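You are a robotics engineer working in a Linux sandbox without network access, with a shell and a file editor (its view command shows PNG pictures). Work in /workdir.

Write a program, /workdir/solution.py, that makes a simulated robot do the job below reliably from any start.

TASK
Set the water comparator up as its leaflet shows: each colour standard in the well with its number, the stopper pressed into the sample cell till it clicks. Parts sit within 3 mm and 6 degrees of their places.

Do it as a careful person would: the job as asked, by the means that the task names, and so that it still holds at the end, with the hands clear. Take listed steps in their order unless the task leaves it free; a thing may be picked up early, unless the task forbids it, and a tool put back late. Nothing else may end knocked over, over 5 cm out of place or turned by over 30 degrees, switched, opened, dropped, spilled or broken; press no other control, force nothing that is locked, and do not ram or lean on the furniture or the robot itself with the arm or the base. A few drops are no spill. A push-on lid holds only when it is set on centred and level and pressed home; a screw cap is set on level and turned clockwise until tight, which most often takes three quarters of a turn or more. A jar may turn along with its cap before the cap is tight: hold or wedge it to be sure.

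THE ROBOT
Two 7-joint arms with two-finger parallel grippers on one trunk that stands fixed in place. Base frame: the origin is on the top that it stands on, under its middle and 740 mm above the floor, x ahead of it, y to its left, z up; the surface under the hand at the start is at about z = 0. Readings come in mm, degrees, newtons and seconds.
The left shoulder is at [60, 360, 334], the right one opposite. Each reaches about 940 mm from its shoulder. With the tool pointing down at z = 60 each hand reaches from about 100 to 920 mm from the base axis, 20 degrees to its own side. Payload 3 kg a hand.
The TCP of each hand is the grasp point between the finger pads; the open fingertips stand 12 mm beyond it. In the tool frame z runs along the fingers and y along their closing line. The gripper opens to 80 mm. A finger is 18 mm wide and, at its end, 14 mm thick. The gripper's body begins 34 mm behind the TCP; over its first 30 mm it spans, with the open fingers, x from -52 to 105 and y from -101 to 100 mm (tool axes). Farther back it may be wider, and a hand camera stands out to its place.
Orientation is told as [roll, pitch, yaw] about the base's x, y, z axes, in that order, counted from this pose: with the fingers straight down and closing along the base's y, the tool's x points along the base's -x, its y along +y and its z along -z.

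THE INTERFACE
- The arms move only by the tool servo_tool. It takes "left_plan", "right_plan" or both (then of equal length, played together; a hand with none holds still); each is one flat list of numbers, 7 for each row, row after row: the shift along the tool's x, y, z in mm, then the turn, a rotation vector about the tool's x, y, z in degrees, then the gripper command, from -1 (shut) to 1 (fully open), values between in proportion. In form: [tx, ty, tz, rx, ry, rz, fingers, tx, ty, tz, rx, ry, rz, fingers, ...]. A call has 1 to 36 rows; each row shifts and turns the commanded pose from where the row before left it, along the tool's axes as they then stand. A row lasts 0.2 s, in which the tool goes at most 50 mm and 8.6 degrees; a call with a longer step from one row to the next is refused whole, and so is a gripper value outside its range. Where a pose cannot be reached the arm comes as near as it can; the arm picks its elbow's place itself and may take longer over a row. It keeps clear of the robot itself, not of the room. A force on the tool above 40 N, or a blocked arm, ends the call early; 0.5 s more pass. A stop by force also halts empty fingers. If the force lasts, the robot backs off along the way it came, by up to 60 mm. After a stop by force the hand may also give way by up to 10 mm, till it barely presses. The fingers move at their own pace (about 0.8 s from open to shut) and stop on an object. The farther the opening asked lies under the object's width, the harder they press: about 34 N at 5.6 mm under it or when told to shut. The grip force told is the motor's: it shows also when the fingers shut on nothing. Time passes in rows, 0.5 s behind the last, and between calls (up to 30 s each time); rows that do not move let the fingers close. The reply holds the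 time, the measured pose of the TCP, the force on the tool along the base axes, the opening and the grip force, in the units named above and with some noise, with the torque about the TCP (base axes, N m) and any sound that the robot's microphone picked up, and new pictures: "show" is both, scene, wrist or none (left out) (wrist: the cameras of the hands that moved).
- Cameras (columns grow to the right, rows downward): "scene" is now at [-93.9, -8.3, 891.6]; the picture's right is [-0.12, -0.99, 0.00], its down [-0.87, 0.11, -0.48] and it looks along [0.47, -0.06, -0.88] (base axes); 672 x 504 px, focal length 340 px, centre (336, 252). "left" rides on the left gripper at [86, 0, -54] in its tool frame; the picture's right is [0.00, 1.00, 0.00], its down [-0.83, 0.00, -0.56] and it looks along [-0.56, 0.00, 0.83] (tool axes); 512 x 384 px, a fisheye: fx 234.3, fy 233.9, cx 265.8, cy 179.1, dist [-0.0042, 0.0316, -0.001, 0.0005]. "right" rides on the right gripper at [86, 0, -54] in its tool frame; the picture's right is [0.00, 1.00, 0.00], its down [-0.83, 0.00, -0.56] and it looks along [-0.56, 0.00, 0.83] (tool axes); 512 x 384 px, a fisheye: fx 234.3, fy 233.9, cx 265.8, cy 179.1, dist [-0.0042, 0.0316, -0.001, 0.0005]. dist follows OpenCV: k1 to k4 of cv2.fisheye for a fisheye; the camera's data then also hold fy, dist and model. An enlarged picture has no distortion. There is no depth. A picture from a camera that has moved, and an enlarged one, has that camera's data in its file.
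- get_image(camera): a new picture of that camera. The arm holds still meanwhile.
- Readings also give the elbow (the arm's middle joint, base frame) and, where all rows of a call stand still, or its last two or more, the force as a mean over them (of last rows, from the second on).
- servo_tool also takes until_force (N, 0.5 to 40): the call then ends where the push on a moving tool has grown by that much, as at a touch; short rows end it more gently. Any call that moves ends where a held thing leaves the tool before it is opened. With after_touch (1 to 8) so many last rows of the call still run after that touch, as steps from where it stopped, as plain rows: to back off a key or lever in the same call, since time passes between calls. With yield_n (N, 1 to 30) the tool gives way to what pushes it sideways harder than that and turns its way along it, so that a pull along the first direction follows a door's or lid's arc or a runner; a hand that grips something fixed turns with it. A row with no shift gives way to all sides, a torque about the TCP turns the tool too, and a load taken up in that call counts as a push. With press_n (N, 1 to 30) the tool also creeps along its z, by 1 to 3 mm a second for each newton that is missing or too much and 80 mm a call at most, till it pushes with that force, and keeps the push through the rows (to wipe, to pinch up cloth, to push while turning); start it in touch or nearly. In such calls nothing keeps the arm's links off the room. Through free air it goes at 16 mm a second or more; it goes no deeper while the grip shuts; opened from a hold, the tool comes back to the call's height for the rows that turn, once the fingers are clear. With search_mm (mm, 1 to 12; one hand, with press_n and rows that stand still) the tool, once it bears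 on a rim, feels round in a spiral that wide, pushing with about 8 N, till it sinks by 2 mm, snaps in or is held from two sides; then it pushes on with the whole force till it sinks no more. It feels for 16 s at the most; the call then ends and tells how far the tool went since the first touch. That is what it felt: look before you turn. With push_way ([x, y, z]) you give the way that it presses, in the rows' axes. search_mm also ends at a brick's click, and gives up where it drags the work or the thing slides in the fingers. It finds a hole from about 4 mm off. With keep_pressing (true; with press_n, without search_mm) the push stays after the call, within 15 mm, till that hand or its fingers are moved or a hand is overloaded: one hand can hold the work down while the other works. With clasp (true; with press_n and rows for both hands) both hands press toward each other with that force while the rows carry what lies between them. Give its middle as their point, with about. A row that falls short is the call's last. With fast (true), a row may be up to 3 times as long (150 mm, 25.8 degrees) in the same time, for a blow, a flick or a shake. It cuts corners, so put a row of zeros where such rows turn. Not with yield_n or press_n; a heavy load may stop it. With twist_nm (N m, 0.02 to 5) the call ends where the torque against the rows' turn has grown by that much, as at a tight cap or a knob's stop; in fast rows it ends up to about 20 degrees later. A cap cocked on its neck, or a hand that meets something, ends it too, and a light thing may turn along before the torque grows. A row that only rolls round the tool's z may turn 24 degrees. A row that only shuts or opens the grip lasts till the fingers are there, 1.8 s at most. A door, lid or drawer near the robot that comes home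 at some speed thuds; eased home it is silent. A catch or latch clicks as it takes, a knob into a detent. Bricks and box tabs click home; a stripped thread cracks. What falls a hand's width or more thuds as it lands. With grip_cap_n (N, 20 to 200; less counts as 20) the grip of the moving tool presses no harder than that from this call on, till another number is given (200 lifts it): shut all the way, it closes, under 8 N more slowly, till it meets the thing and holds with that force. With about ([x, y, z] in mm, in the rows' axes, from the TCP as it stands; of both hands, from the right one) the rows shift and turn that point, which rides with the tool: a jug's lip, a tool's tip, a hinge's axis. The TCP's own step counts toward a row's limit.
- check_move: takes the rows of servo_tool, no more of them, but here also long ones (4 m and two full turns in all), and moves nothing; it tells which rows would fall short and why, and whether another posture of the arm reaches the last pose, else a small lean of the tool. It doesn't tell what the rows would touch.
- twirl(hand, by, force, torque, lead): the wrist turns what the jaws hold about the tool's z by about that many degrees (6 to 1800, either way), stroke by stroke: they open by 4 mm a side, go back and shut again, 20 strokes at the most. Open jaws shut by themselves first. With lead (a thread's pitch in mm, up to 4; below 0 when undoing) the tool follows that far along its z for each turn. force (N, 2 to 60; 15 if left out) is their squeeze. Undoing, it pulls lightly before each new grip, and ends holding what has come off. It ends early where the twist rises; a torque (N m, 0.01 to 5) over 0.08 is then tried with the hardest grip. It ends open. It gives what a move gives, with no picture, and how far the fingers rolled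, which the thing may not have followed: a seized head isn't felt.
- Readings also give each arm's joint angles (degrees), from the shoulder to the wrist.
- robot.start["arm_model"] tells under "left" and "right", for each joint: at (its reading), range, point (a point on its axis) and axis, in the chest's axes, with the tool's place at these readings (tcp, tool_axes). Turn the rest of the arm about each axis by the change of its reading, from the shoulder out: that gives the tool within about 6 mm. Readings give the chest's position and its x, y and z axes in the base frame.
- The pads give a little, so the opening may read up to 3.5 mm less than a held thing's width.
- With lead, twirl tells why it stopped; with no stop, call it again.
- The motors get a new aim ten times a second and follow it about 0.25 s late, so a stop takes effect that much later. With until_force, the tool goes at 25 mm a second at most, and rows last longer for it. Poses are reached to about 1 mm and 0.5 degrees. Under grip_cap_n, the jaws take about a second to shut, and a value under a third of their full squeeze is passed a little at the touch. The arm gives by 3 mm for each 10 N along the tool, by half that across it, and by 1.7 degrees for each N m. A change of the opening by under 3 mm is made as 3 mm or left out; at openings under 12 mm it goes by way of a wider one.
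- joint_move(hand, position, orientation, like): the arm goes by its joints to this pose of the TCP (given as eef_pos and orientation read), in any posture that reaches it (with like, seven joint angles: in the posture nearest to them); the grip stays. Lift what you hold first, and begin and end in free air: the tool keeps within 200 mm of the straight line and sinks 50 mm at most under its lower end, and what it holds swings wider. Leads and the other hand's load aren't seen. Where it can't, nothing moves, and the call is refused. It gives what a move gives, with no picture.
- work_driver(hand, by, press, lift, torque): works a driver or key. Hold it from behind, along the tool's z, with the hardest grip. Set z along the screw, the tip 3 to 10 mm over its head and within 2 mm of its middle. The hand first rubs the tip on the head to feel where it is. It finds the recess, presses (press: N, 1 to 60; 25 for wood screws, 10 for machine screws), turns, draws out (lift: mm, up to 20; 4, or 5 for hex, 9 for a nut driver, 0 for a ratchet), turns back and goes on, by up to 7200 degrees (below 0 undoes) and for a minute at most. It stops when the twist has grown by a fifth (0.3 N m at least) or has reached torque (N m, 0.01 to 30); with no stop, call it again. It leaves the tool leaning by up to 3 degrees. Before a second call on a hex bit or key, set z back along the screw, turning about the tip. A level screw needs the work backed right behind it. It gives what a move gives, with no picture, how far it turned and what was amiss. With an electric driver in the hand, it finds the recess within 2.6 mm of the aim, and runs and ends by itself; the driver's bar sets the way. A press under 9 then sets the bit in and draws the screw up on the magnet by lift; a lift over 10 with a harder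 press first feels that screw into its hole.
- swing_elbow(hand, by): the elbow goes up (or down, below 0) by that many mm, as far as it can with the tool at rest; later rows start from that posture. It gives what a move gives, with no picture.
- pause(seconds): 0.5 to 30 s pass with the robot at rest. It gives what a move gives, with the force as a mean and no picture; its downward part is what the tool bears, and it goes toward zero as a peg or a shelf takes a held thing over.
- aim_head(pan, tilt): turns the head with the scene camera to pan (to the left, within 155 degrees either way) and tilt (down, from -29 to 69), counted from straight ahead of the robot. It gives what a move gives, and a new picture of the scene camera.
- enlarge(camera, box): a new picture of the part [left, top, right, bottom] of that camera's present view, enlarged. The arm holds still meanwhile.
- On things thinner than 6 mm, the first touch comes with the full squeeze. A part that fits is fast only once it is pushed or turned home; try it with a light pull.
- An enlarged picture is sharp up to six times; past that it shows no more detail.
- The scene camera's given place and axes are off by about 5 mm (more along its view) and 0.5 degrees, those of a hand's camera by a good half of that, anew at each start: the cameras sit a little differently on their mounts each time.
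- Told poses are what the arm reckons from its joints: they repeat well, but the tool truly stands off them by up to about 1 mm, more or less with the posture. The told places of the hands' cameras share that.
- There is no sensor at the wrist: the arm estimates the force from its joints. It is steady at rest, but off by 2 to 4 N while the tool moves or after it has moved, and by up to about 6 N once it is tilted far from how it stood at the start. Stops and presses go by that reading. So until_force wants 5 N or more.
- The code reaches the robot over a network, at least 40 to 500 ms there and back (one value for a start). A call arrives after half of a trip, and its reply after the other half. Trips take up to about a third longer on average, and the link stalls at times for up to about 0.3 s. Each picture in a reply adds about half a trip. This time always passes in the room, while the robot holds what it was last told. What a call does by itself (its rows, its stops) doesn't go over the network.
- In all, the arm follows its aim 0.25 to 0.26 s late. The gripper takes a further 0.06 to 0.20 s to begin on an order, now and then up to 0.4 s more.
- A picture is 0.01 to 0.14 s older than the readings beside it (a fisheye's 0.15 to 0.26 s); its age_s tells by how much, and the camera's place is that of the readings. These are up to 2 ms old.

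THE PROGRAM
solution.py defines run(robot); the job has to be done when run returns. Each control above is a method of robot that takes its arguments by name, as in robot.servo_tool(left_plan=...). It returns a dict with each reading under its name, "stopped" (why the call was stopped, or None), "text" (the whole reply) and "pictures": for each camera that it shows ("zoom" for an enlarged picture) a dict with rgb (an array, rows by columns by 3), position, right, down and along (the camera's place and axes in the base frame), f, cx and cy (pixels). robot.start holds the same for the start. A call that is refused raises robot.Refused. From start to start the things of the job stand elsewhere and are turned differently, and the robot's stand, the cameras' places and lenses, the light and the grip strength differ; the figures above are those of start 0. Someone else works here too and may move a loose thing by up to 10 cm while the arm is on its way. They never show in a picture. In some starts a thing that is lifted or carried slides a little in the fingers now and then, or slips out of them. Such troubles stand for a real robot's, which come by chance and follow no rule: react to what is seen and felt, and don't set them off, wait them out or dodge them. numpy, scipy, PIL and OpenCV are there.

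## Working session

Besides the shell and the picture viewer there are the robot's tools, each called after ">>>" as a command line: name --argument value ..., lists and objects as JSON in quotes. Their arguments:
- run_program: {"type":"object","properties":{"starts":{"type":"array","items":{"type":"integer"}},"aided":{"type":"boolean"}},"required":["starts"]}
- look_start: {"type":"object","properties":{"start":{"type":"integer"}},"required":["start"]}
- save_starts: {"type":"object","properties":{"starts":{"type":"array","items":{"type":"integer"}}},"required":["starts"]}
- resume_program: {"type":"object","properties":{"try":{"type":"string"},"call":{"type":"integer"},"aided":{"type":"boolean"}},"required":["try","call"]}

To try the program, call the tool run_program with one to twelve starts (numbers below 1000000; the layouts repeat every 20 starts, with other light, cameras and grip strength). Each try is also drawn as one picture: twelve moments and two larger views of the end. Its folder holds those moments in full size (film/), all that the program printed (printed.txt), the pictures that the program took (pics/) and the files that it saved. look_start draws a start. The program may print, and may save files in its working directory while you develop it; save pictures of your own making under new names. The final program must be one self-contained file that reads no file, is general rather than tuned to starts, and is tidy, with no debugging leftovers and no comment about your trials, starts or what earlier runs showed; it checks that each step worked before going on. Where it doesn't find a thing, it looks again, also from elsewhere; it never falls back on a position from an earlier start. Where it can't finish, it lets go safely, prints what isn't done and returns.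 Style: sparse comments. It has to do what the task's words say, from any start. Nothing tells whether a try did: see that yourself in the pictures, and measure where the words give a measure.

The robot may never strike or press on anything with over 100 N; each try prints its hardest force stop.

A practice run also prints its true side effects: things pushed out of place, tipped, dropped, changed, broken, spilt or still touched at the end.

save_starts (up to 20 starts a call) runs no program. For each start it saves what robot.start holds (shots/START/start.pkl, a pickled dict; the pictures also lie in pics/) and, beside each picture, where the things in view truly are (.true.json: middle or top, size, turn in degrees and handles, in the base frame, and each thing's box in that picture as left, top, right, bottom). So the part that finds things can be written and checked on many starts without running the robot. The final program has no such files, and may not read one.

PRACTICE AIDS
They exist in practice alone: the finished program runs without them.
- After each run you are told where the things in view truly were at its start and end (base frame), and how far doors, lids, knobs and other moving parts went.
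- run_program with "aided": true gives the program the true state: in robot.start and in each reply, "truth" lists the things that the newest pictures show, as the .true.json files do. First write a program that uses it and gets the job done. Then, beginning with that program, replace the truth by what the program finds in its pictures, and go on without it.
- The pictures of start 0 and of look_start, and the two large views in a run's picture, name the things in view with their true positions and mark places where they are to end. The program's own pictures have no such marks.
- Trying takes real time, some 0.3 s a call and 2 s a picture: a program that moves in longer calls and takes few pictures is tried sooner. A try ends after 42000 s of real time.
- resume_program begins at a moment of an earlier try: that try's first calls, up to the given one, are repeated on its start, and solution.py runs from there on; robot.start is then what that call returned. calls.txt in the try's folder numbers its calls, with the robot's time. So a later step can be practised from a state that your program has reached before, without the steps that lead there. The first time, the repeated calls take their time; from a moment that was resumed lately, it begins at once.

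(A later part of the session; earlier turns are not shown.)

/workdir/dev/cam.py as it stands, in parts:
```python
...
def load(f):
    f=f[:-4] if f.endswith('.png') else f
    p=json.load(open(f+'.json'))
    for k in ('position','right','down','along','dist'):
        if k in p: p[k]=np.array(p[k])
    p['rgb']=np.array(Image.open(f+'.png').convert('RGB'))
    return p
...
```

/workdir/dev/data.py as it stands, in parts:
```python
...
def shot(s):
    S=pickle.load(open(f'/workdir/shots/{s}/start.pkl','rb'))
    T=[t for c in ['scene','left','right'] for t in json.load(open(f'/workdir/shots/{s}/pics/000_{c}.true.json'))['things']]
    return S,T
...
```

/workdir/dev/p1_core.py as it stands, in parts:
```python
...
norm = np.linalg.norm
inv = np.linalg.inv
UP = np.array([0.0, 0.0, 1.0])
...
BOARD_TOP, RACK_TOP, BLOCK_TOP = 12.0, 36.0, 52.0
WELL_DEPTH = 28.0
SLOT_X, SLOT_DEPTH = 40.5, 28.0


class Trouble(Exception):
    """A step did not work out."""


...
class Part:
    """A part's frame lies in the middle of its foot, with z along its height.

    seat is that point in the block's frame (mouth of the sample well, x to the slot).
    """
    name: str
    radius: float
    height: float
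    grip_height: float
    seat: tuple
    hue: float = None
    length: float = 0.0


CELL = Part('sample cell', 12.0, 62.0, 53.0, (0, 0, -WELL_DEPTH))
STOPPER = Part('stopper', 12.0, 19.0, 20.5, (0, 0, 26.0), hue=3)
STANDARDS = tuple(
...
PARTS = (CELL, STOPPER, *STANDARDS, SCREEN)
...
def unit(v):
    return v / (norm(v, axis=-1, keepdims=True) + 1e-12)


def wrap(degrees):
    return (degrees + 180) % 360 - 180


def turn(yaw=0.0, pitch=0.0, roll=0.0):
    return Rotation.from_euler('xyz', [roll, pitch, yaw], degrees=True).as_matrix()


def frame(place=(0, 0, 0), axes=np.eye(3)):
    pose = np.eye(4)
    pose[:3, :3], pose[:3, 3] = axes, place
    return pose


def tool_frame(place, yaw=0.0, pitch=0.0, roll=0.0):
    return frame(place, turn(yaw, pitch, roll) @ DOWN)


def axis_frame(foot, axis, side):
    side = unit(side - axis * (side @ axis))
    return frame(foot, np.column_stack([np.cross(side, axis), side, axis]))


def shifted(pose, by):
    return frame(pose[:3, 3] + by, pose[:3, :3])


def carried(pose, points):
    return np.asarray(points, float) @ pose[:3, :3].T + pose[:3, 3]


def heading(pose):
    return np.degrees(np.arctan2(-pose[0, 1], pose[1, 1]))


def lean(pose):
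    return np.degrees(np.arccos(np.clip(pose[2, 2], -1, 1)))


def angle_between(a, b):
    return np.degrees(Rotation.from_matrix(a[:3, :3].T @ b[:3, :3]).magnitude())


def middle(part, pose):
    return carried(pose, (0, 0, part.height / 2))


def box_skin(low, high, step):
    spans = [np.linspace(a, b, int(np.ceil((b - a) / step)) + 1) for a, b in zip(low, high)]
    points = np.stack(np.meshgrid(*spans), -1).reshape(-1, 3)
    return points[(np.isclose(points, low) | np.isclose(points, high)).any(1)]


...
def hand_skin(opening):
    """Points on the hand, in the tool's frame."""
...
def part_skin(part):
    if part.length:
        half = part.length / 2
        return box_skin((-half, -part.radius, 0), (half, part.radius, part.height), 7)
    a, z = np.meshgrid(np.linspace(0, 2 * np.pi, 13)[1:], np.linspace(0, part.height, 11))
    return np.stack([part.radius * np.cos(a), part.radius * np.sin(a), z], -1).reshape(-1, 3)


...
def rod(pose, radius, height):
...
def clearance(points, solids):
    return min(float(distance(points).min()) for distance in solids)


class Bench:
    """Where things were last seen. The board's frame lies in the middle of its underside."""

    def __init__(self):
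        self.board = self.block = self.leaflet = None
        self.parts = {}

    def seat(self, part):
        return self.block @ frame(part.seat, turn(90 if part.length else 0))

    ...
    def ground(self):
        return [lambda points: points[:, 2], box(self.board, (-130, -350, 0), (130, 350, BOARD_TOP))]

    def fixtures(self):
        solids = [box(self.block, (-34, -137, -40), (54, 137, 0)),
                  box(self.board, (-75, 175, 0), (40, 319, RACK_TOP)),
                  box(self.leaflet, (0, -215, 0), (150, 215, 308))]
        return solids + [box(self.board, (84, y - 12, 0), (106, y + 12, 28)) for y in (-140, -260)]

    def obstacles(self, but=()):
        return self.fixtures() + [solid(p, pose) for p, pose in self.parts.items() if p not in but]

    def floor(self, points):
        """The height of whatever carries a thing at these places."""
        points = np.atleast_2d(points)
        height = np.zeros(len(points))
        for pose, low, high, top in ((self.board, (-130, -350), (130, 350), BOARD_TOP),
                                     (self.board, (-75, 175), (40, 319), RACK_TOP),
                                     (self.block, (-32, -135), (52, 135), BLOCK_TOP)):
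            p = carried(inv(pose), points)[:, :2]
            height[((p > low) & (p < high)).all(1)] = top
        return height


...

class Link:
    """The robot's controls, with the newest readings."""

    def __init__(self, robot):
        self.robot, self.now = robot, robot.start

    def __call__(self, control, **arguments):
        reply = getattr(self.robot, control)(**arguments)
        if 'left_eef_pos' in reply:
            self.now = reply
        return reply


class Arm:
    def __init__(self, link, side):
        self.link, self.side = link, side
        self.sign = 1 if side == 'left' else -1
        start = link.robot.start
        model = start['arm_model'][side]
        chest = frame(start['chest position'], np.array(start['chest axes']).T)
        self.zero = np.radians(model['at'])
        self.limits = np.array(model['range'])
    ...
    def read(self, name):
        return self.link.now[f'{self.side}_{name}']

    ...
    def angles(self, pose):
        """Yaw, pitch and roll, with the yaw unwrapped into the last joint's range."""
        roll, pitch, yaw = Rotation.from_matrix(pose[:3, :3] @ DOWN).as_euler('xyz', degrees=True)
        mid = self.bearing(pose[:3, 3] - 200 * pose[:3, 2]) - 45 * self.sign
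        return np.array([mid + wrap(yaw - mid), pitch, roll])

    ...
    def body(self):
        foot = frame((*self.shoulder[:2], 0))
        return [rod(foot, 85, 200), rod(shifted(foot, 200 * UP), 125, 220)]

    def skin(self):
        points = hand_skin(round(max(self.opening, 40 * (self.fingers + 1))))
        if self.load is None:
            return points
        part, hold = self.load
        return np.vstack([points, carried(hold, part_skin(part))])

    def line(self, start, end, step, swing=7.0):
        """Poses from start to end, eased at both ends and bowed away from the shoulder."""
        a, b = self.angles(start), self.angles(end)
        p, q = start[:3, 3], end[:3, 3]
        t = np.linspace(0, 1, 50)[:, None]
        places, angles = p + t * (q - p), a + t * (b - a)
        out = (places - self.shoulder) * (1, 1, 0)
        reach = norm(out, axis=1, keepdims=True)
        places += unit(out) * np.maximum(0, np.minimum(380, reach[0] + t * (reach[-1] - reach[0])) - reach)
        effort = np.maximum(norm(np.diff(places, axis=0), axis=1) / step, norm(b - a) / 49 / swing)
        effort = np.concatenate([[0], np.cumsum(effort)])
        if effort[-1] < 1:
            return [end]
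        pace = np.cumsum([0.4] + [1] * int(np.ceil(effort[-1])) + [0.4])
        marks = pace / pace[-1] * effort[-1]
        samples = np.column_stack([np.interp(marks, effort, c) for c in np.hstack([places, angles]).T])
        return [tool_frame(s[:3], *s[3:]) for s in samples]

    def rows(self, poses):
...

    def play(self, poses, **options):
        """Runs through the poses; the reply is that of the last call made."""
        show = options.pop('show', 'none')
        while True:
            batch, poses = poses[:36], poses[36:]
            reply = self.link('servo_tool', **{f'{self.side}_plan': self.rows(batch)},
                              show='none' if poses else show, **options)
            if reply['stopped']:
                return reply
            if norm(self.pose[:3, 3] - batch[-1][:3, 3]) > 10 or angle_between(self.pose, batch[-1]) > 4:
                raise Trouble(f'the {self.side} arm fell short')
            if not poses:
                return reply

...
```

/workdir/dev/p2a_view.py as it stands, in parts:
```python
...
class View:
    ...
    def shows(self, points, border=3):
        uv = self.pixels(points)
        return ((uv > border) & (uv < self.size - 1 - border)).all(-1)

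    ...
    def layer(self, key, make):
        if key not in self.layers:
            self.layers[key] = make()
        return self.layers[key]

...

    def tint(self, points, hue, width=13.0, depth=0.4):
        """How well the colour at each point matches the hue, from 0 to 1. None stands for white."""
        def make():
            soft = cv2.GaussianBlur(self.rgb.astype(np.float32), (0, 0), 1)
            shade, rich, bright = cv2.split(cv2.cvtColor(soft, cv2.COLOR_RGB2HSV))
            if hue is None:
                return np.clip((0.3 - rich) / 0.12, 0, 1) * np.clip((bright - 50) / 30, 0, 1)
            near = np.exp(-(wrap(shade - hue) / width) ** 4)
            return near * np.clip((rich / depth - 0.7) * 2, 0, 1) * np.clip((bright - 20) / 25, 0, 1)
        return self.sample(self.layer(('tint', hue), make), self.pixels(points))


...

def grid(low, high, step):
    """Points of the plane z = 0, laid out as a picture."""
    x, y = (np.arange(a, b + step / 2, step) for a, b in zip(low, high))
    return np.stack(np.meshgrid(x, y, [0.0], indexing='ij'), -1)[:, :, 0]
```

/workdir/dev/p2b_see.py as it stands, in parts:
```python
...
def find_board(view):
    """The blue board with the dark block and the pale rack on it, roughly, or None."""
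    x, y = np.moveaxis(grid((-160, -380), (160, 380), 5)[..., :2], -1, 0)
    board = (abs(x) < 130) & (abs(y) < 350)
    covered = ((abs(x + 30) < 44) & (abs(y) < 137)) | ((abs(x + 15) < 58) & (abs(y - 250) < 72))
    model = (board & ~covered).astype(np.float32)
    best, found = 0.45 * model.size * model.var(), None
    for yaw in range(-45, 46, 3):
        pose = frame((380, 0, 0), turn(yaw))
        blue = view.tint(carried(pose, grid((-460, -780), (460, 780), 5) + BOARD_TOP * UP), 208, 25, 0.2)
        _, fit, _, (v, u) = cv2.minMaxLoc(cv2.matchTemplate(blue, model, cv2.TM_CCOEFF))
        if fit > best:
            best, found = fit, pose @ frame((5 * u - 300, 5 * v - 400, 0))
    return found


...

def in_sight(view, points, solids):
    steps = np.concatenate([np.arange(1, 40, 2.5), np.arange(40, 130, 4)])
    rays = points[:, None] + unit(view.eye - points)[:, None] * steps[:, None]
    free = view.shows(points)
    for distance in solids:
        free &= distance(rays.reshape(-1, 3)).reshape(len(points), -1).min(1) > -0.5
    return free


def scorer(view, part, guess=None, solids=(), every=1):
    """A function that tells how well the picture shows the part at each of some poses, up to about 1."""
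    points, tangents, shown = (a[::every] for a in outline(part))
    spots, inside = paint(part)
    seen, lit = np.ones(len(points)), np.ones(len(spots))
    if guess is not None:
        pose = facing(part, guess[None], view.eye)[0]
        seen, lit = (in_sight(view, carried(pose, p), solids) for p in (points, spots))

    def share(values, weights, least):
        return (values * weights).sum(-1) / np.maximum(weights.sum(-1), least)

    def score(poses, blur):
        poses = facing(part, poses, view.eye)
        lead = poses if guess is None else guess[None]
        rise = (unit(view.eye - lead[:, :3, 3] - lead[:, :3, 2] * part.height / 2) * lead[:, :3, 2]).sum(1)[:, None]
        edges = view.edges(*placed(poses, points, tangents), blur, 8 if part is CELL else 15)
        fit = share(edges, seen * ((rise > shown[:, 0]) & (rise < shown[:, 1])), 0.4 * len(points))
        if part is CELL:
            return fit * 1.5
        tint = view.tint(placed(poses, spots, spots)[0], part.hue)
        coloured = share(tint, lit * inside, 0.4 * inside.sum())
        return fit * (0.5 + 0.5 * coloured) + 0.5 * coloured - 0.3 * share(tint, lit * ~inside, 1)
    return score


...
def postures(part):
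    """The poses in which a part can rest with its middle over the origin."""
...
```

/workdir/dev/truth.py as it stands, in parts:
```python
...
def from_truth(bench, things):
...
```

View /workdir/pics/a.png

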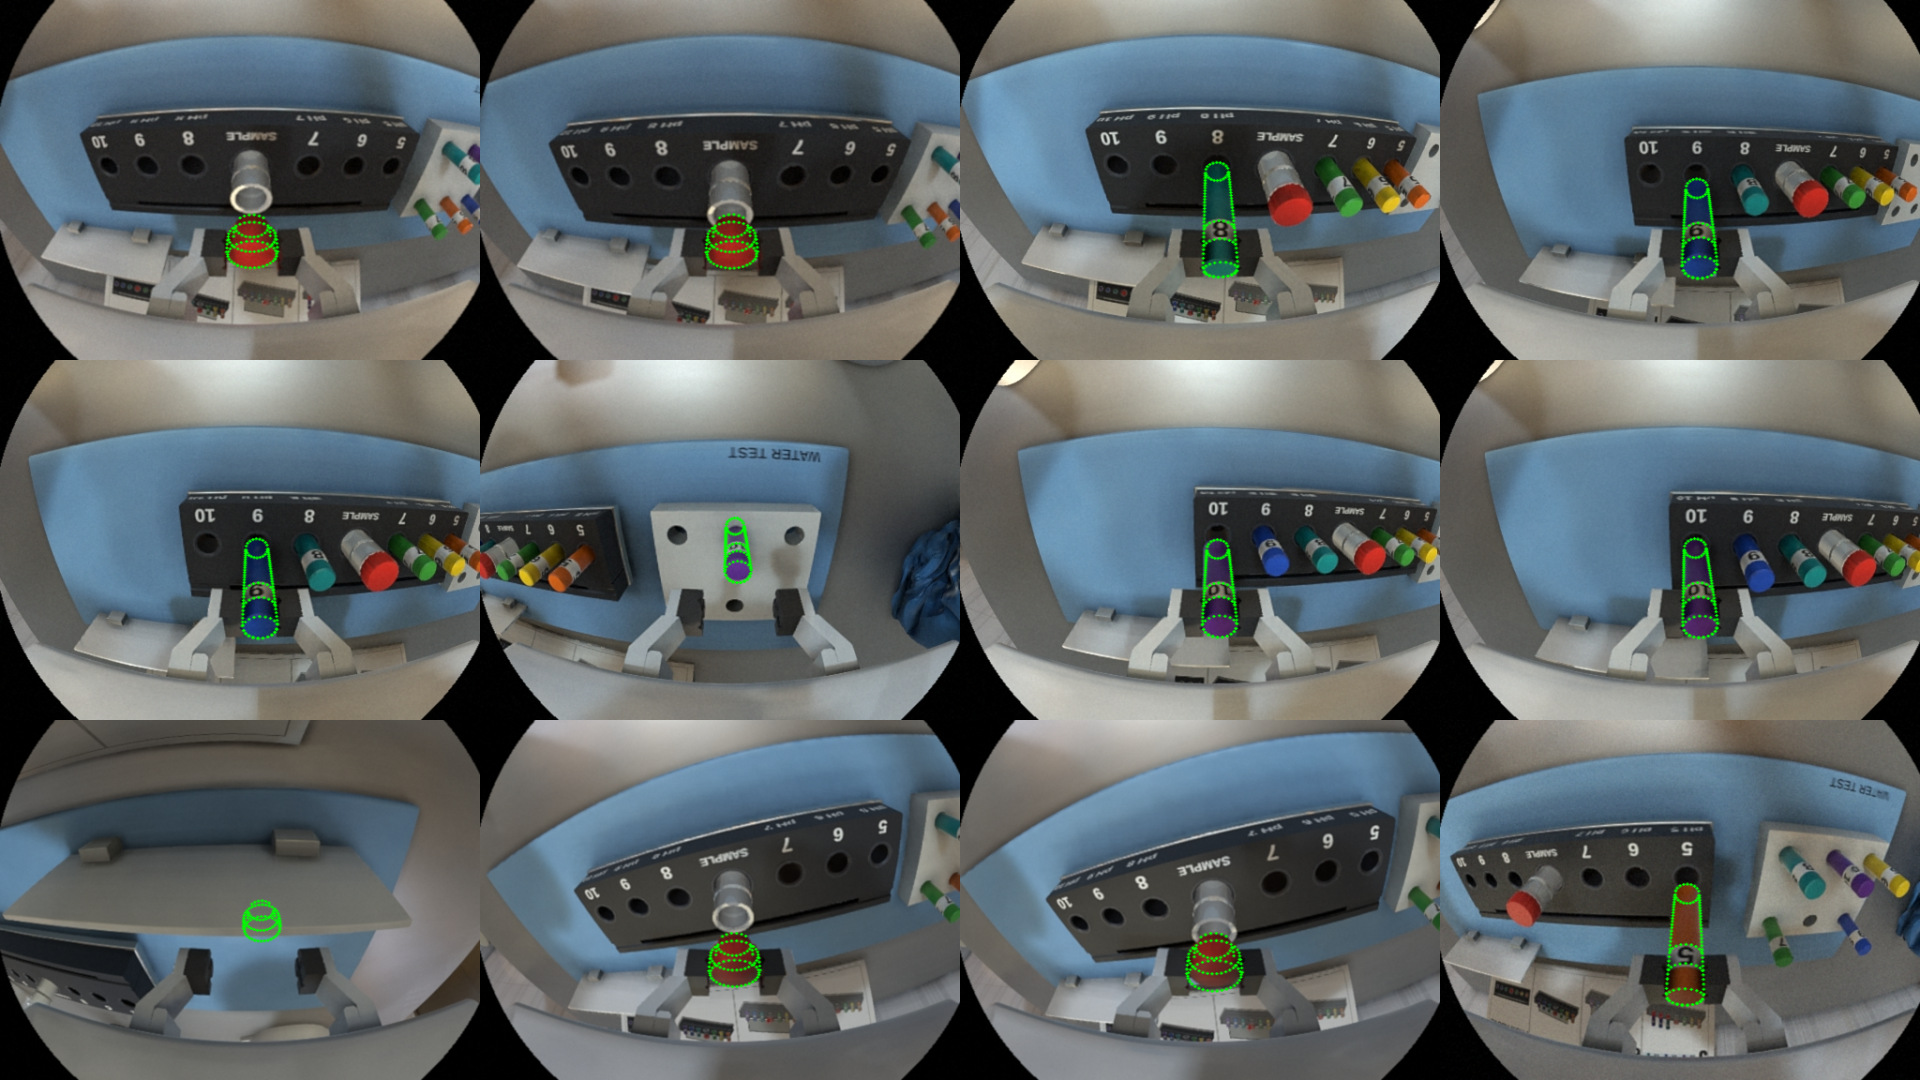

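```bash
cd /workdir
for r in 010_start10 009_start3 010_start6; do grep -A1 -E "^(sample|stopper|[a-z]+ standard|opal).* (left|right) " runs/$r/log.txt | grep -v "^--" | sed 's/F \[[^]]*\] w [0-9.]*//' | paste - - | cut -c1-150 | sed 's/  */ /g'; done
```

```text
sample cell left [-15. 12. 0.]	 hover 20.9 [237.5, -130.6, 110.6] [ 32 24 35 128 -6 40 56] 
sample cell left [-15. 12. 0.]	 hover 49.1 [239.8, -108.8, 105.1] [ 31 22 35 131 -6 39 55] 
stopper left [-105. 12. 0.]	 hover 78.5 [392.9, -209.0, 78.5] [ 36 48 31 91 -36 61 -23] 
stopper right [180. 0. 0.]	 hover 93.8 [403.6, -147.6, 77.7] [ 66 11 -30 154 19 17 -161] 
orange standard right [0. 0. 0.]	 hover 126.7 [366.9, 347.1, 125.0] [ 85 60 -32 62 30 65 54] 
yellow standard right [30. 0. 0.]	TROUBLE the right arm fell short t: 154.8
sample cell left [-120. -12. 0.]	 hover 16.8 [227.5, -281.1, 109.5] [ 55 36 20 108 -5 30 -45] 
stopper left [-180. 0. 0.]	 hover 44.5 [408.1, -286.9, 78.0] [ 44 54 24 78 -25 53 -106] 
orange standard right [0. 0. 0.]	 hover 78.3 [370.2, 197.6, 124.4] [ 35 35 28 106 -23 44 75] 
yellow standard right [0. 0. 0.]	 hover 103.3 [291.9, 245.2, 125.3] [ 43 36 28 104 -23 46 83] 
green standard right [0. 0. 0.]	 hover 128.2 [367.8, 148.0, 125.2] [ 33 28 26 117 -18 39 71] 
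teal standard right [ 0. 12. 0.]	 hover 151.1 [292.8, 149.1, 125.8] [ 33 26 31 121 -3 42 65] 
blue standard right [ 0. 12. 0.]	 hover 176.6 [366.5, 245.3, 125.8] [41 42 24 91 -6 56 64] 
purple standard right [ 0. 25. 0.]	 hover 201.8 [291.3, 197.0, 125.0] [ 38 34 26 106 9 55 56] 
opal screen left [-90. 0. 0.]	 hover 236.1 [441.3, -249.6, 124.1] [ 63 44 -6 84 5 52 -35] 
sample cell left [-150. 0. 0.]	 hover 17.2 [265.7, -321.9, 106.3] [ 39 56 46 84 -44 59 -54] 
stopper left [-120. -25. 0.]	 hover 41.7 [280.7, -437.8, 78.5] [ 45 77 50 58 -37 45 -40] 
orange standard right [0. 0. 0.]	 hover 77.6 [316.5, 147.3, 124.4] [ 31 25 32 123 -22 37 78] 
orange standard right [0. 0. 0.]	 hover 99.5 [316.7, 146.9, 124.9] [ 32 25 31 123 -21 37 77] 
yellow standard right [0. 0. 0.]	 hover 121.0 [242.5, 195.7, 125.4] [ 41 27 31 119 -22 39 87] 
green standard left [ 0. 12. 0.]	 hover 152.1 [316.8, 98.5, 125.0] [ 67 -2 -24 156 13 36 33] 
teal standard left [-15. 25. -0.]	 hover 173.8 [243.3, 98.6, 124.5] [ 69 -3 -20 157 17 48 20] 
blue standard left [-15. 25. -0.]	 hover 198.8 [315.7, 195.2, 125.3] [ 55 -4 -26 157 6 51 10] 
purple standard left [-15. 25. -0.]	 hover 224.8 [241.9, 146.4, 123.5] [ 67 -9 -24 163 11 48 20] 
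opal screen left [-90. 0. 0.]	 hover 251.0 [392.1, -299.3, 124.1] [ 67 48 -5 78 4 55 -28] 
```

```bash
cd /workdir; cp dev/p3_plan.py dev/old_p3.py; cp dev/p1_core.py dev/old_p1.py
python3 - <<'E'
s=open('dev/p1_core.py').read()
s=s.replace('''class Trouble(Exception):
    """A step did not work out."""
''','''CAMERA = np.array([86.0, 0.0, -54.0])
HOVER = 45.0


class Trouble(Exception):
    """A step did not work out."""
''').replace("SLOT_X, SLOT_DEPTH = 40.5, 28.0\n\n\nCAMERA","SLOT_X = 40.5\nCAMERA")
s=s.replace('''    hue: float = None
    length: float = 0.0
''','''    colour: tuple = WHITE
    length: float = 0.0
''').replace('''    seat is that point in the block's frame (mouth of the sample well, x to the slot).
''','''    seat is that point in the block's frame (mouth of the sample well, x to the slot).
    colour is a hue, how far it may stray, and the saturation that it has at least.
''').replace("HOVER = 45.0\n","HOVER = 45.0\nWHITE, BOARD_BLUE = (None, 0, 0), (208, 25, 0.2)\n")
a=s.index("STOPPER = Part"); b=s.index("PARTS = ")
s=s[:a]+'''STOPPER = Part('stopper', 12.0, 19.0, 20.5, (0, 0, 26.0), (3, 12, 0.35))
STANDARDS = tuple(
    Part(f'{name} standard', 8.0, 74.0, 68.0, (0, y, -WELL_DEPTH), colour)
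    for name, y, colour in (('orange', 116, (22, 11, 0.45)), ('yellow', 79, (48, 14, 0.45)),
                            ('green', 42, (115, 32, 0.28)), ('teal', -42, (176, 17, 0.3)),
                            ('blue', -79, (229, 14, 0.35)), ('purple', -116, (280, 30, 0.22))))
SCREEN = Part('opal screen', 2.0, 70.0, 67.0, (SLOT_X, 0, -WELL_DEPTH), length=200.0)
'''+s[b:]
s=s.replace('''class Bench:''','''def unhidden(eye, points, solids):
    steps = np.concatenate([np.arange(1, 40, 2.5), np.arange(40, 130, 3)])
    rays = points[:, None] + unit(eye - points)[:, None] * steps[:, None]
    free = np.ones(len(points), bool)
    for distance in solids:
        free &= distance(rays.reshape(-1, 3)).reshape(len(points), -1).min(1) > -0.5
    return free


class Bench:''')
s=s.replace('''    def floor(self, points):''','''    def blinds(self, part):
        """What can hide a part."""
        return self.ground() + self.obstacles(but=(part, CELL))

    def places(self, low, high, step):
        """A grid over a stretch of the board's frame, on whatever carries a thing there."""
        points = carried(self.board, grid(low, high, step).reshape(-1, 3))
        points[:, 2] = self.floor(points)
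        return points

    def floor(self, points):''')
s=s.replace('''def box_skin(''','''def grid(low, high, step):
    """Points of the plane z = 0, laid out as a picture."""
    x, y = (np.arange(a, b + step / 2, step) for a, b in zip(low, high))
    return np.stack(np.meshgrid(x, y, [0.0], indexing='ij'), -1)[:, :, 0]


def box_skin(''')
s=s.replace('''def shifted(pose, by):
    return frame(pose[:3, 3] + by, pose[:3, :3])
''','''def shifted(pose, by):
    return frame(pose[:3, 3] + by, pose[:3, :3])


def spun(pose, degrees):
    return frame(pose[:3, 3], turn(degrees) @ pose[:3, :3])


def gap(a, b):
    return norm(a[:3, 3] - b[:3, 3])
''')
a=s.index("class Link:"); b=s.index("class Arm:")
s=s[:a]+'''class Link:
    """The robot's controls, with the newest readings and what was heard."""

    def __init__(self, robot):
        self.robot, self.now, self.sounds = robot, robot.start, []

    def __call__(self, control, **arguments):
        try:
            reply = getattr(self.robot, control)(**arguments)
        except self.robot.Refused as refusal:
            raise Trouble(f'{control} was refused: {refusal}') from refusal
        if 'left_eef_pos' in reply:
            self.now = reply
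        self.sounds += [line for line in reply['text'].splitlines() if line.startswith('heard')]
        return reply


'''+s[b:]
a=s.index("    def skin(self):"); b=s.index("    def line(self")
s=s[:a]+'''    def skin(self):
        points = hand_skin(round(max(self.opening, 40 * (self.fingers + 1))))
        if self.load is None:
            return points
        return np.vstack([points, carried(self.load.hold, part_skin(self.load.part))])

'''+s[b:]
a=s.index("    def play(self")
s=s[:a]+'''    def play(self, poses, show='none', **options):
        """Runs through the poses and gives the last reply. Only a guarded move may end at a touch."""
        while True:
            batch, poses = poses[:36], poses[36:]
            reply = self.link('servo_tool', **{f'{self.side}_plan': self.rows(batch)},
                              show='none' if poses else show, **options)
            if self.load and self.opening < max(self.load.width - 5, 1.5):
                part, self.load = self.load.part, None
                raise Trouble(f'the {part.name} slipped out of the fingers')
            if reply['stopped'] and not options:
                raise Trouble(f'the {self.side} arm was stopped')
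            if reply['stopped']:
                return reply
            if not options and (gap(self.pose, batch[-1]) > 14 or angle_between(self.pose, batch[-1]) > 5):
                raise Trouble(f'the {self.side} arm fell short')
            if not poses:
                return reply

    def move(self, *ends, step=35.0, rest=0, **options):
        poses, last = [], self.pose
        for end in ends:
            poses += self.line(last, end, step)
            last = end
        return self.play(poses + [last] * rest, **options)

    def feel(self, stages, force):
        """Goes straight down by each (distance, step) until something resists. Tells whether it did."""
        drops = np.cumsum(np.concatenate([np.full(int(np.ceil(d / step)), d / np.ceil(d / step))
                                          for d, step in stages if d > 0]))
        return bool(self.play([shifted(self.pose, -d * UP) for d in drops], until_force=force)['stopped'])

    def grip(self, opening):
        self.fingers = opening / 40 - 1
        return self.play([self.pose])

    def reaches(self, *ends):
        poses = [pose for a, b in zip((self.pose, *ends), ends) for pose in self.line(a, b, 400, 60)[1:] or [b]]
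        return 'fall short' not in self.link('check_move', **{f'{self.side}_plan': self.rows(poses[:36])})['text']
'''
open('dev/p1_core.py','w').write(s)

s=open('dev/p2a_view.py').read()
s=s[:s.index("\n\ndef grid(")]
s=s.replace('''    def tint(self, points, hue, width=13.0, depth=0.4):
        """How well the colour at each point matches the hue, from 0 to 1. None stands for white."""
        def make():''','''    def tint(self, points, colour):
        """How well the picture has this colour at each point, from 0 to 1."""
        hue, width, depth = colour

        def make():''').replace("self.layer(('tint', hue), make)","self.layer(colour, make)")
open('dev/p2a_view.py','w').write(s)

s=open('dev/p2b_see.py').read()
s=s.replace(", 208, 25, 0.2)",", BOARD_BLUE)").replace("part.hue","part.colour")
a=s.index("def in_sight"); b=s.index("def scorer")
s=s[:a]+s[b:]
s=s.replace("seen, lit = (in_sight(view, carried(pose, p), solids) for p in (points, spots))","seen, lit = (view.shows(p) & unhidden(view.eye, p, solids) for p in (carried(pose, points), carried(pose, spots)))")
open('dev/p2b_see.py','w').write(s)
E
cat > dev/p3_plan.py <<'E'


# ---------------------------------------------------------------- planning

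@dataclass
class Plan:
    """hold is the part's pose in the hand, target its pose when it is let go."""
    arm: Arm
    part: Part
    pick: np.ndarray
    width: float
    opening: float
    hold: np.ndarray
    target: np.ndarray

    @property
    def place(self):
        return self.target @ inv(self.hold)


def grasps(part, pose):
    """Ways to take a part: (cost, tool pose, the part's frame turned to the jaws, width between them)."""
    axis, foot = pose[:3, 2], pose[:3, 3]
    bearing = np.degrees(np.arctan2(axis[1], axis[0]))
    if part.length:
        yaws, pitches = heading(pose) + np.array([0, 180]), (0,)
    elif abs(axis[2]) > 0.98:
        yaws, pitches = np.arange(-180, 180, 15), (0, -12, 12, -25, 25, 35, 45)
    else:
        yaws, pitches = bearing + np.array([0, 180]), (0, -10, -20, -27, 10, 20, 30, 37, 44)
    if axis[2] > 0.8:
        heights = [part.grip_height]
    elif part is STOPPER:
        heights = [7.0 if axis[2] < -0.8 else 17.0]
    else:
        heights = [part.height - 12, part.height / 2, 12]
    for yaw in yaws:
        turned = axis_frame(foot, axis, turn(yaw)[:, 1])
        for pitch in pitches:
            for rank, height in enumerate(heights):
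                cost = (pitch / 20) ** 2 + 0.6 * (pitch != 0) + 2 * rank
                yield cost, tool_frame(foot + height * axis, yaw, pitch), turned, 2 * part.radius
    if abs(axis[2]) < 0.2 and not part.length:
        turned = axis_frame(foot, axis, turn(bearing)[:, 1])
        for yaw in (bearing - 90, bearing + 90):
            yield 6.0, tool_frame(middle(part, pose), yaw), turned, part.height


class Planner:
    def __init__(self, arms, bench):
        self.arms, self.bench = arms, bench

    def robot_solids(self):
        return [s for arm in self.arms for s in arm.body()] + [rod(frame(), 90, 120), rod(frame(), 45, 900)]

    def room(self):
        return self.bench.ground() + self.bench.fixtures()

    def seats(self, part):
        """Targets, as (cost, pose), that seat a part; best with the hand's camera over the labels."""
        if part.length:
            return [(0, spun(self.bench.seat(part), yaw)) for yaw in (0, 180)]
        return [((wrap(yaw - 180) / 45) ** 2 * 0 + (yaw / 45) ** 2, spun(self.bench.seat(part), yaw))
                for yaw in range(-180, 180, 15)]

    def spots(self, part, near, tilts):
        """Targets that leave a part on a free, even stretch of the bench, leaning by one of these angles."""
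        places = self.bench.places((-190, -330), (110, 330), 10)
        room = np.min([d(places + 15 * UP) for d in self.bench.obstacles(but=(part,)) + self.robot_solids()], 0)
        even = [self.bench.floor(places + 30 * turn(yaw)[:, 0]) == places[:, 2] for yaw in range(0, 360, 45)]
        costs = norm(places - near, axis=1) / 120 + np.maximum(0, 70 - room) / 12 + 2 * (places[:, 2] < BOARD_TOP)
        costs[(room < 42) | ~np.all(even, 0)] = np.inf
        targets = []
        for _ in range(4):
            best = costs.argmin()
            if not np.isfinite(costs[best]):
                break
            for tilt in tilts:
                rest = frame(axes=turn(0, tilt)) @ frame((0, 0, -part.height / 2))
                rest[2, 3] += 3 - carried(rest, part_skin(part))[:, 2].min()
                cost = costs[best] + abs((tilt + 45) % 90 - 45) / 8
                targets += [(cost, frame(places[best], turn(yaw)) @ rest) for yaw in range(0, 360, 30)]
            costs[norm(places - places[best], axis=1) < 110] = np.inf
        return targets

    def free(self, part, pose, opening, margin):
        """Whether the hand can come straight down to this pose."""
        skin = carried(pose, hand_skin(round(opening)))
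        solids = self.bench.obstacles(but=(part,)) + self.robot_solids()
        return all(clearance(skin + rise * UP, solids) > margin for rise in (0, 15, 35, 60))

    def lowered(self, pose, opening):
        """The pose, raised so that the hand stays off what the part lies on; None if the pads miss it then."""
        skin = carried(pose, hand_skin(round(opening)))
        below = self.bench.floor(skin)
        below[below > pose[2, 3]] = BOARD_TOP
        rise = max(0.0, 1.5 + (below - skin[:, 2]).max())
        return shifted(pose, rise * UP) if rise < 9.5 else None

    def sight(self, part, pose, pick):
        """The share of the part that the hand's camera sees from above this grasp."""
        points = carried(pose, part_skin(part))
        points = points[points[:, 2] >= np.median(points[:, 2])]
        return unhidden(carried(pick, CAMERA) + HOVER * UP, points, self.bench.blinds(part)).mean()

    def fits(self, part, place, width):
        skin = carried(place, hand_skin(round(min(width + 7, 80))))
        solids = self.bench.obstacles(but=(part, CELL) if part is STOPPER else (part,)) + self.robot_solids()
        return clearance(skin, solids) > 2 and clearance(skin, self.bench.ground()) > 1

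    def options(self, arm, ways, targets, twist_cost):
        """(cost, way's number, target's number) for all pairs that the arm reaches."""
        def strains(poses, rise):
            both = [shifted(pose, up * UP) for pose in poses for up in (0, rise)]
            return arm.strain(both, self.room()).reshape(-1, 2).max(1)

        pairs, places = [], {}
        ends = np.array([pose for _, pose in targets])
        for index, ((cost, pick, turned, _), strain) in enumerate(zip(ways, strains([w[1] for w in ways], 90))):
            if not np.isfinite(strain):
                continue
            hold = inv(pick) @ turned
            for number, place in enumerate(ends @ inv(hold)):
                if place[2, 2] < -0.3 and abs(place[2, 1]) < 0.3:
                    key = number, tuple(np.round(hold[:3, 2], 2))
                    places.setdefault(key, place)
                    twist = abs(wrap(heading(place) - heading(pick)))
                    extra = targets[number][0] + (place[2, 2] + 1) * 3 + twist * twist_cost
                    pairs.append((cost + strain + extra, key, index, number))
        strain = dict(zip(places, strains(places.values(), 80))) if places else {}
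        return [(cost + strain[key], index, number) for cost, key, index, number in pairs if np.isfinite(strain[key])]

    def plans(self, part, pose, targets):
        """Ways to take the part and bring it to one of the targets, the easiest first."""
        ways = list(grasps(part, pose))
        twist_cost = 0.5 if part.length or (part in STANDARDS and lean(pose) < 10) else 0.008
        options = sorted(((*option, arm) for arm in self.arms if targets
                          for option in self.options(arm, ways, targets, twist_cost)), key=lambda o: o[0])
        given = set()
        for slack, margin, sight, dearer in ((18, 6, 0.8, 8), (12, 3, 0.8, 12), (7, 1, 0.6, 1e3), (7, 1, 0.2, 1e3)):
            picks, places = {}, {}
            for cost, index, number, arm in options:
                _, pick, turned, width = ways[index]
                opening = min(width + slack, 80)
                if cost > options[0][0] + dearer:
                    break
                if index not in picks:
                    pick = self.lowered(pick, opening)
                    good = pick is not None and self.free(part, pick, opening, margin)
                    picks[index] = pick if good and self.sight(part, pose, pick) > sight else None
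                if picks[index] is None or (index, arm) in given:
                    continue
                plan = Plan(arm, part, picks[index], width, opening, inv(picks[index]) @ turned, targets[number][1])
                key = number, tuple(np.round(plan.hold[:3, 2:], 1).ravel())
                if key not in places:
                    places[key] = self.fits(part, plan.place, width)
                if places[key]:
                    given.add((index, arm))
                    yield plan

    def route(self, arm, goal):
        """Up, across as low as is safe, and down."""
        start, skin = arm.pose, arm.skin()[::2]
        solids = self.bench.obstacles(but=(arm.load.part,) if arm.load else ()) + self.bench.ground()
        for level in np.arange(min(start[2, 3], goal[2, 3]), 380, 10):
            ends = [shifted(pose, max(0, level - pose[2, 3]) * UP) for pose in (start, goal)]
            if all(clearance(carried(pose, skin), solids) > 12 for pose in [ends[0]] + arm.line(*ends, 15, 10)):
                return [pose for pose, end in zip(ends, (start, goal)) if pose[2, 3] > end[2, 3] + 0.5] + [goal]
        raise Trouble('there is no clear way for the hand')
E
sed -i 's/return \[((wrap(yaw - 180) \/ 45) \*\* 2 \* 0 + (yaw \/ 45) \*\* 2, spun(self.bench.seat(part), yaw))/return [((yaw \/ 45) ** 2, spun(self.bench.seat(part), yaw))/' dev/p3_plan.py
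cat > dev/test_plan.py <<'E'
exec(open('/workdir/dev/data.py').read())
class R: pass
def show(p):
    if p is None: return 'NONE'
    a=p.arm.angles(p.pick); c=p.arm.angles(p.place)
    return f"{p.arm.side[0]} {a[0]:.0f}/{a[1]:.0f}>{c[0]:.0f}/{c[1]:.0f} w{p.opening-p.width:.0f}"
def setup(s):
    r=R(); r.start,T=shot(s); link=Link(r); arms=[Arm(link,h) for h in ('left','right')]; b=Bench(); from_truth(b,T); return b,Planner(arms,b)
if __name__=='__main__':
  for s in map(int,sys.argv[1:]):
    b,P=setup(s); out=[]; t0=time.time()
    for part in PARTS:
        pose=b.parts[part]
        p=next(P.plans(part,pose,P.seats(part) if lean(pose)<10 else P.spots(part,pose[:3,3],[0])),None)
        out.append(part.name[:2]+' '+show(p)); b.parts[part]=b.seat(part)
    print(s,'|'.join(out),f'{time.time()-t0:.0f}s')
E
python3 dev/test_plan.py 3 6 10 13
```

```text
3 sa l -120/-12>-15/-12 w18|st l -180/25>-15/25 w18|or r 0/0>0/0 w18|ye r 0/0>0/0 w18|gr r 0/0>0/0 w18|te r 0/12>0/12 w18|bl r 0/12>0/12 w18|pu r 0/25>0/25 w18|op l -90/0>-90/0 w18 3s
6 sa l -150/0>-15/0 w18|st l -120/-25>-45/-25 w18|or r 0/0>0/0 w18|ye r 0/0>0/0 w18|gr l 0/12>-0/12 w18|te l -15/25>-15/25 w18|bl l -15/25>-15/25 w18|pu l -15/25>-15/25 w18|op l -90/0>-90/0 w18 3s
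10 sa l -15/12>-15/12 w18|st l -105/12>-15/12 w18|or r 0/0>0/0 w18|ye r 30/0>30/0 w18|gr r 0/0>0/0 w18|te r 0/0>0/0 w18|bl r 15/-12>15/-12 w18|pu r 30/0>30/0 w18|op r 90/0>90/0 w18 2s
13 sa NONE|st l 0/0>0/0 w18|or r 0/0>0/0 w18|ye r 0/0>0/0 w18|gr r 0/0>0/0 w18|te r 0/0>0/0 w18|bl r 0/12>0/12 w18|pu r 0/12>0/12 w18|op l -90/0>-90/0 w18 4s
```

```bash
cd /workdir; cat > dev/t16.py <<'E'
__name__='x'; exec(open('/workdir/dev/test_plan.py').read())
b,P=setup(13); pose=b.parts[CELL]; print(pose[:3])
for flip in (0,1):
  if flip: pose=pose@frame((0,0,62),turn(0,180))
  ways=list(grasps(CELL,pose)); tg=P.spots(CELL,pose[:3,3],[0]); print([t[1][:3,3] for t in tg[::12]])
  for arm in P.arms:
    st=arm.strain([w[1] for w in ways],P.room()); q=arm.postures([w[1] for w in ways])[0]
    O=P.options(arm,ways,tg,0.008)
    for i,w in enumerate(ways):
        if i%3 or i>53 : continue
        pk=P.lowered(w[1],42); o=[x for x in O if x[1]==i]
        if np.isfinite(st[i]): print(flip,arm.side,arm.angles(w[1])[:2].round(),round(st[i],1),'low',pk is not None,pk is not None and (P.free(CELL,pk,42,3),round(P.sight(CELL,pose,pk),1)),len(o),o and round(min(o)[0],1), pk is not None and sum(P.fits(CELL,tg[x[2]][1]@inv(inv(pk)@w[2]),24) for x in o))
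E
python3 dev/t16.py 2>&1 | sed 's/np.float64//' | head -50
```

```text
[[  -0.09   -0.      1.    142.12]
 [   1.      0.      0.09 -114.7 ]
 [  -0.      1.      0.     12.  ]]
[array([ 257., -210.,   15.]), array([ 367., -210.,   15.]), array([ 157., -110.,    3.]), array([437., -30.,  15.])]
0 left [5. 0.] 0.0 low True (True, (1.0)) 0 [] 0
0 left [  5. -10.] 4.2 low True (True, (1.0)) 0 [] 0
0 left [ 5. 10.] 0.0 low True (True, (1.0)) 0 [] 0
0 left [ 5. 20.] 0.0 low True (True, (1.0)) 15 5.8 0
0 left [ 5. 30.] 0.0 low True (False, (1.0)) 18 6.6 0
0 left [ 5. 37.] 0.0 low True (False, (1.0)) 21 7.5 0
0 left [ 5. 44.] 0.0 low True (False, (1.0)) 23 8.5 8
0 left [-175.    0.] 0.0 low True (True, (1.0)) 0 [] 0
0 left [-175.  -10.] 0.0 low True (False, (1.0)) 0 [] 0
0 left [-175.  -20.] 0.0 low True (False, (1.0)) 28 4.9 2
0 left [-175.  -27.] 0.0 low False False 32 5.3 False
0 left [-175.   10.] 0.0 low True (True, (1.0)) 0 [] 0
0 left [-175.   20.] 0.0 low True (True, (1.0)) 0 [] 0
0 left [-175.   30.] 0.0 low True (True, (1.0)) 0 [] 0
0 left [-175.   37.] 0.0 low True (False, (1.0)) 0 [] 0
0 left [-175.   44.] 0.0 low True (False, (1.0)) 0 [] 0
0 right [ 5. 10.] 2.0 low True (True, (1.0)) 0 [] 0
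0 right [ 5. 20.] 1.4 low True (True, (1.0)) 22 9.9 0
0 right [ 5. 30.] 0.5 low True (False, (1.0)) 24 8.4 0
0 right [ 5. 37.] 0.1 low True (False, (1.0)) 24 8.2 0
0 right [ 5. 44.] 0.0 low True (False, (1.0)) 22 8.8 5
0 right [185. -10.] 2.0 low True (False, (1.0)) 0 [] 0
0 right [185. -20.] 1.4 low True (False, (1.0)) 31 9.7 4
0 right [185. -27.] 0.7 low False False 30 8.5 False
0 right [185.  20.] 2.4 low True (True, (1.0)) 0 [] 0
0 right [185.  30.] 2.4 low True (True, (1.0)) 0 [] 0
0 right [185.  37.] 2.2 low True (False, (1.0)) 0 [] 0
0 right [185.  44.] 2.0 low True (False, (1.0)) 0 [] 0
[array([ 257., -210.,   15.]), array([ 367., -210.,   15.]), array([437., -30.,  15.]), array([ 187., -110.,    3.])]
1 left [-175.    0.] 0.0 low True (True, (1.0)) 0 [] 0
1 left [-175.  -10.] 0.0 low True (False, (1.0)) 0 [] 0
1 left [-175.  -20.] 0.0 low True (False, (1.0)) 0 [] 0
1 left [-175.  -27.] 0.0 low False False 0 [] False
1 left [-175.   10.] 0.0 low True (True, (1.0)) 0 [] 0
1 left [-175.   20.] 0.0 low True (False, (1.0)) 15 4.6 0
1 left [-175.   30.] 0.0 low True (False, (1.0)) 18 5.3 0
1 left [-175.   37.] 0.0 low True (False, (1.0)) 21 6.2 0
1 left [-175.   44.] 0.0 low True (False, (1.0)) 23 7.3 8
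1 left [5. 0.] 0.0 low True (True, (1.0)) 0 [] 0
1 left [ 5. 10.] 0.0 low True (True, (1.0)) 0 [] 0
1 left [ 5. 20.] 0.0 low True (True, (1.0)) 0 [] 0
1 left [ 5. 30.] 0.0 low True (True, (1.0)) 0 [] 0
1 left [ 5. 37.] 0.0 low True (True, (1.0)) 0 [] 0
1 left [ 5. 44.] 0.0 low True (True, (1.0)) 0 [] 0
1 right [185. -10.] 2.5 low True (False, (1.0)) 0 [] 0
1 right [185. -20.] 2.2 low True (False, (1.0)) 0 [] 0
```

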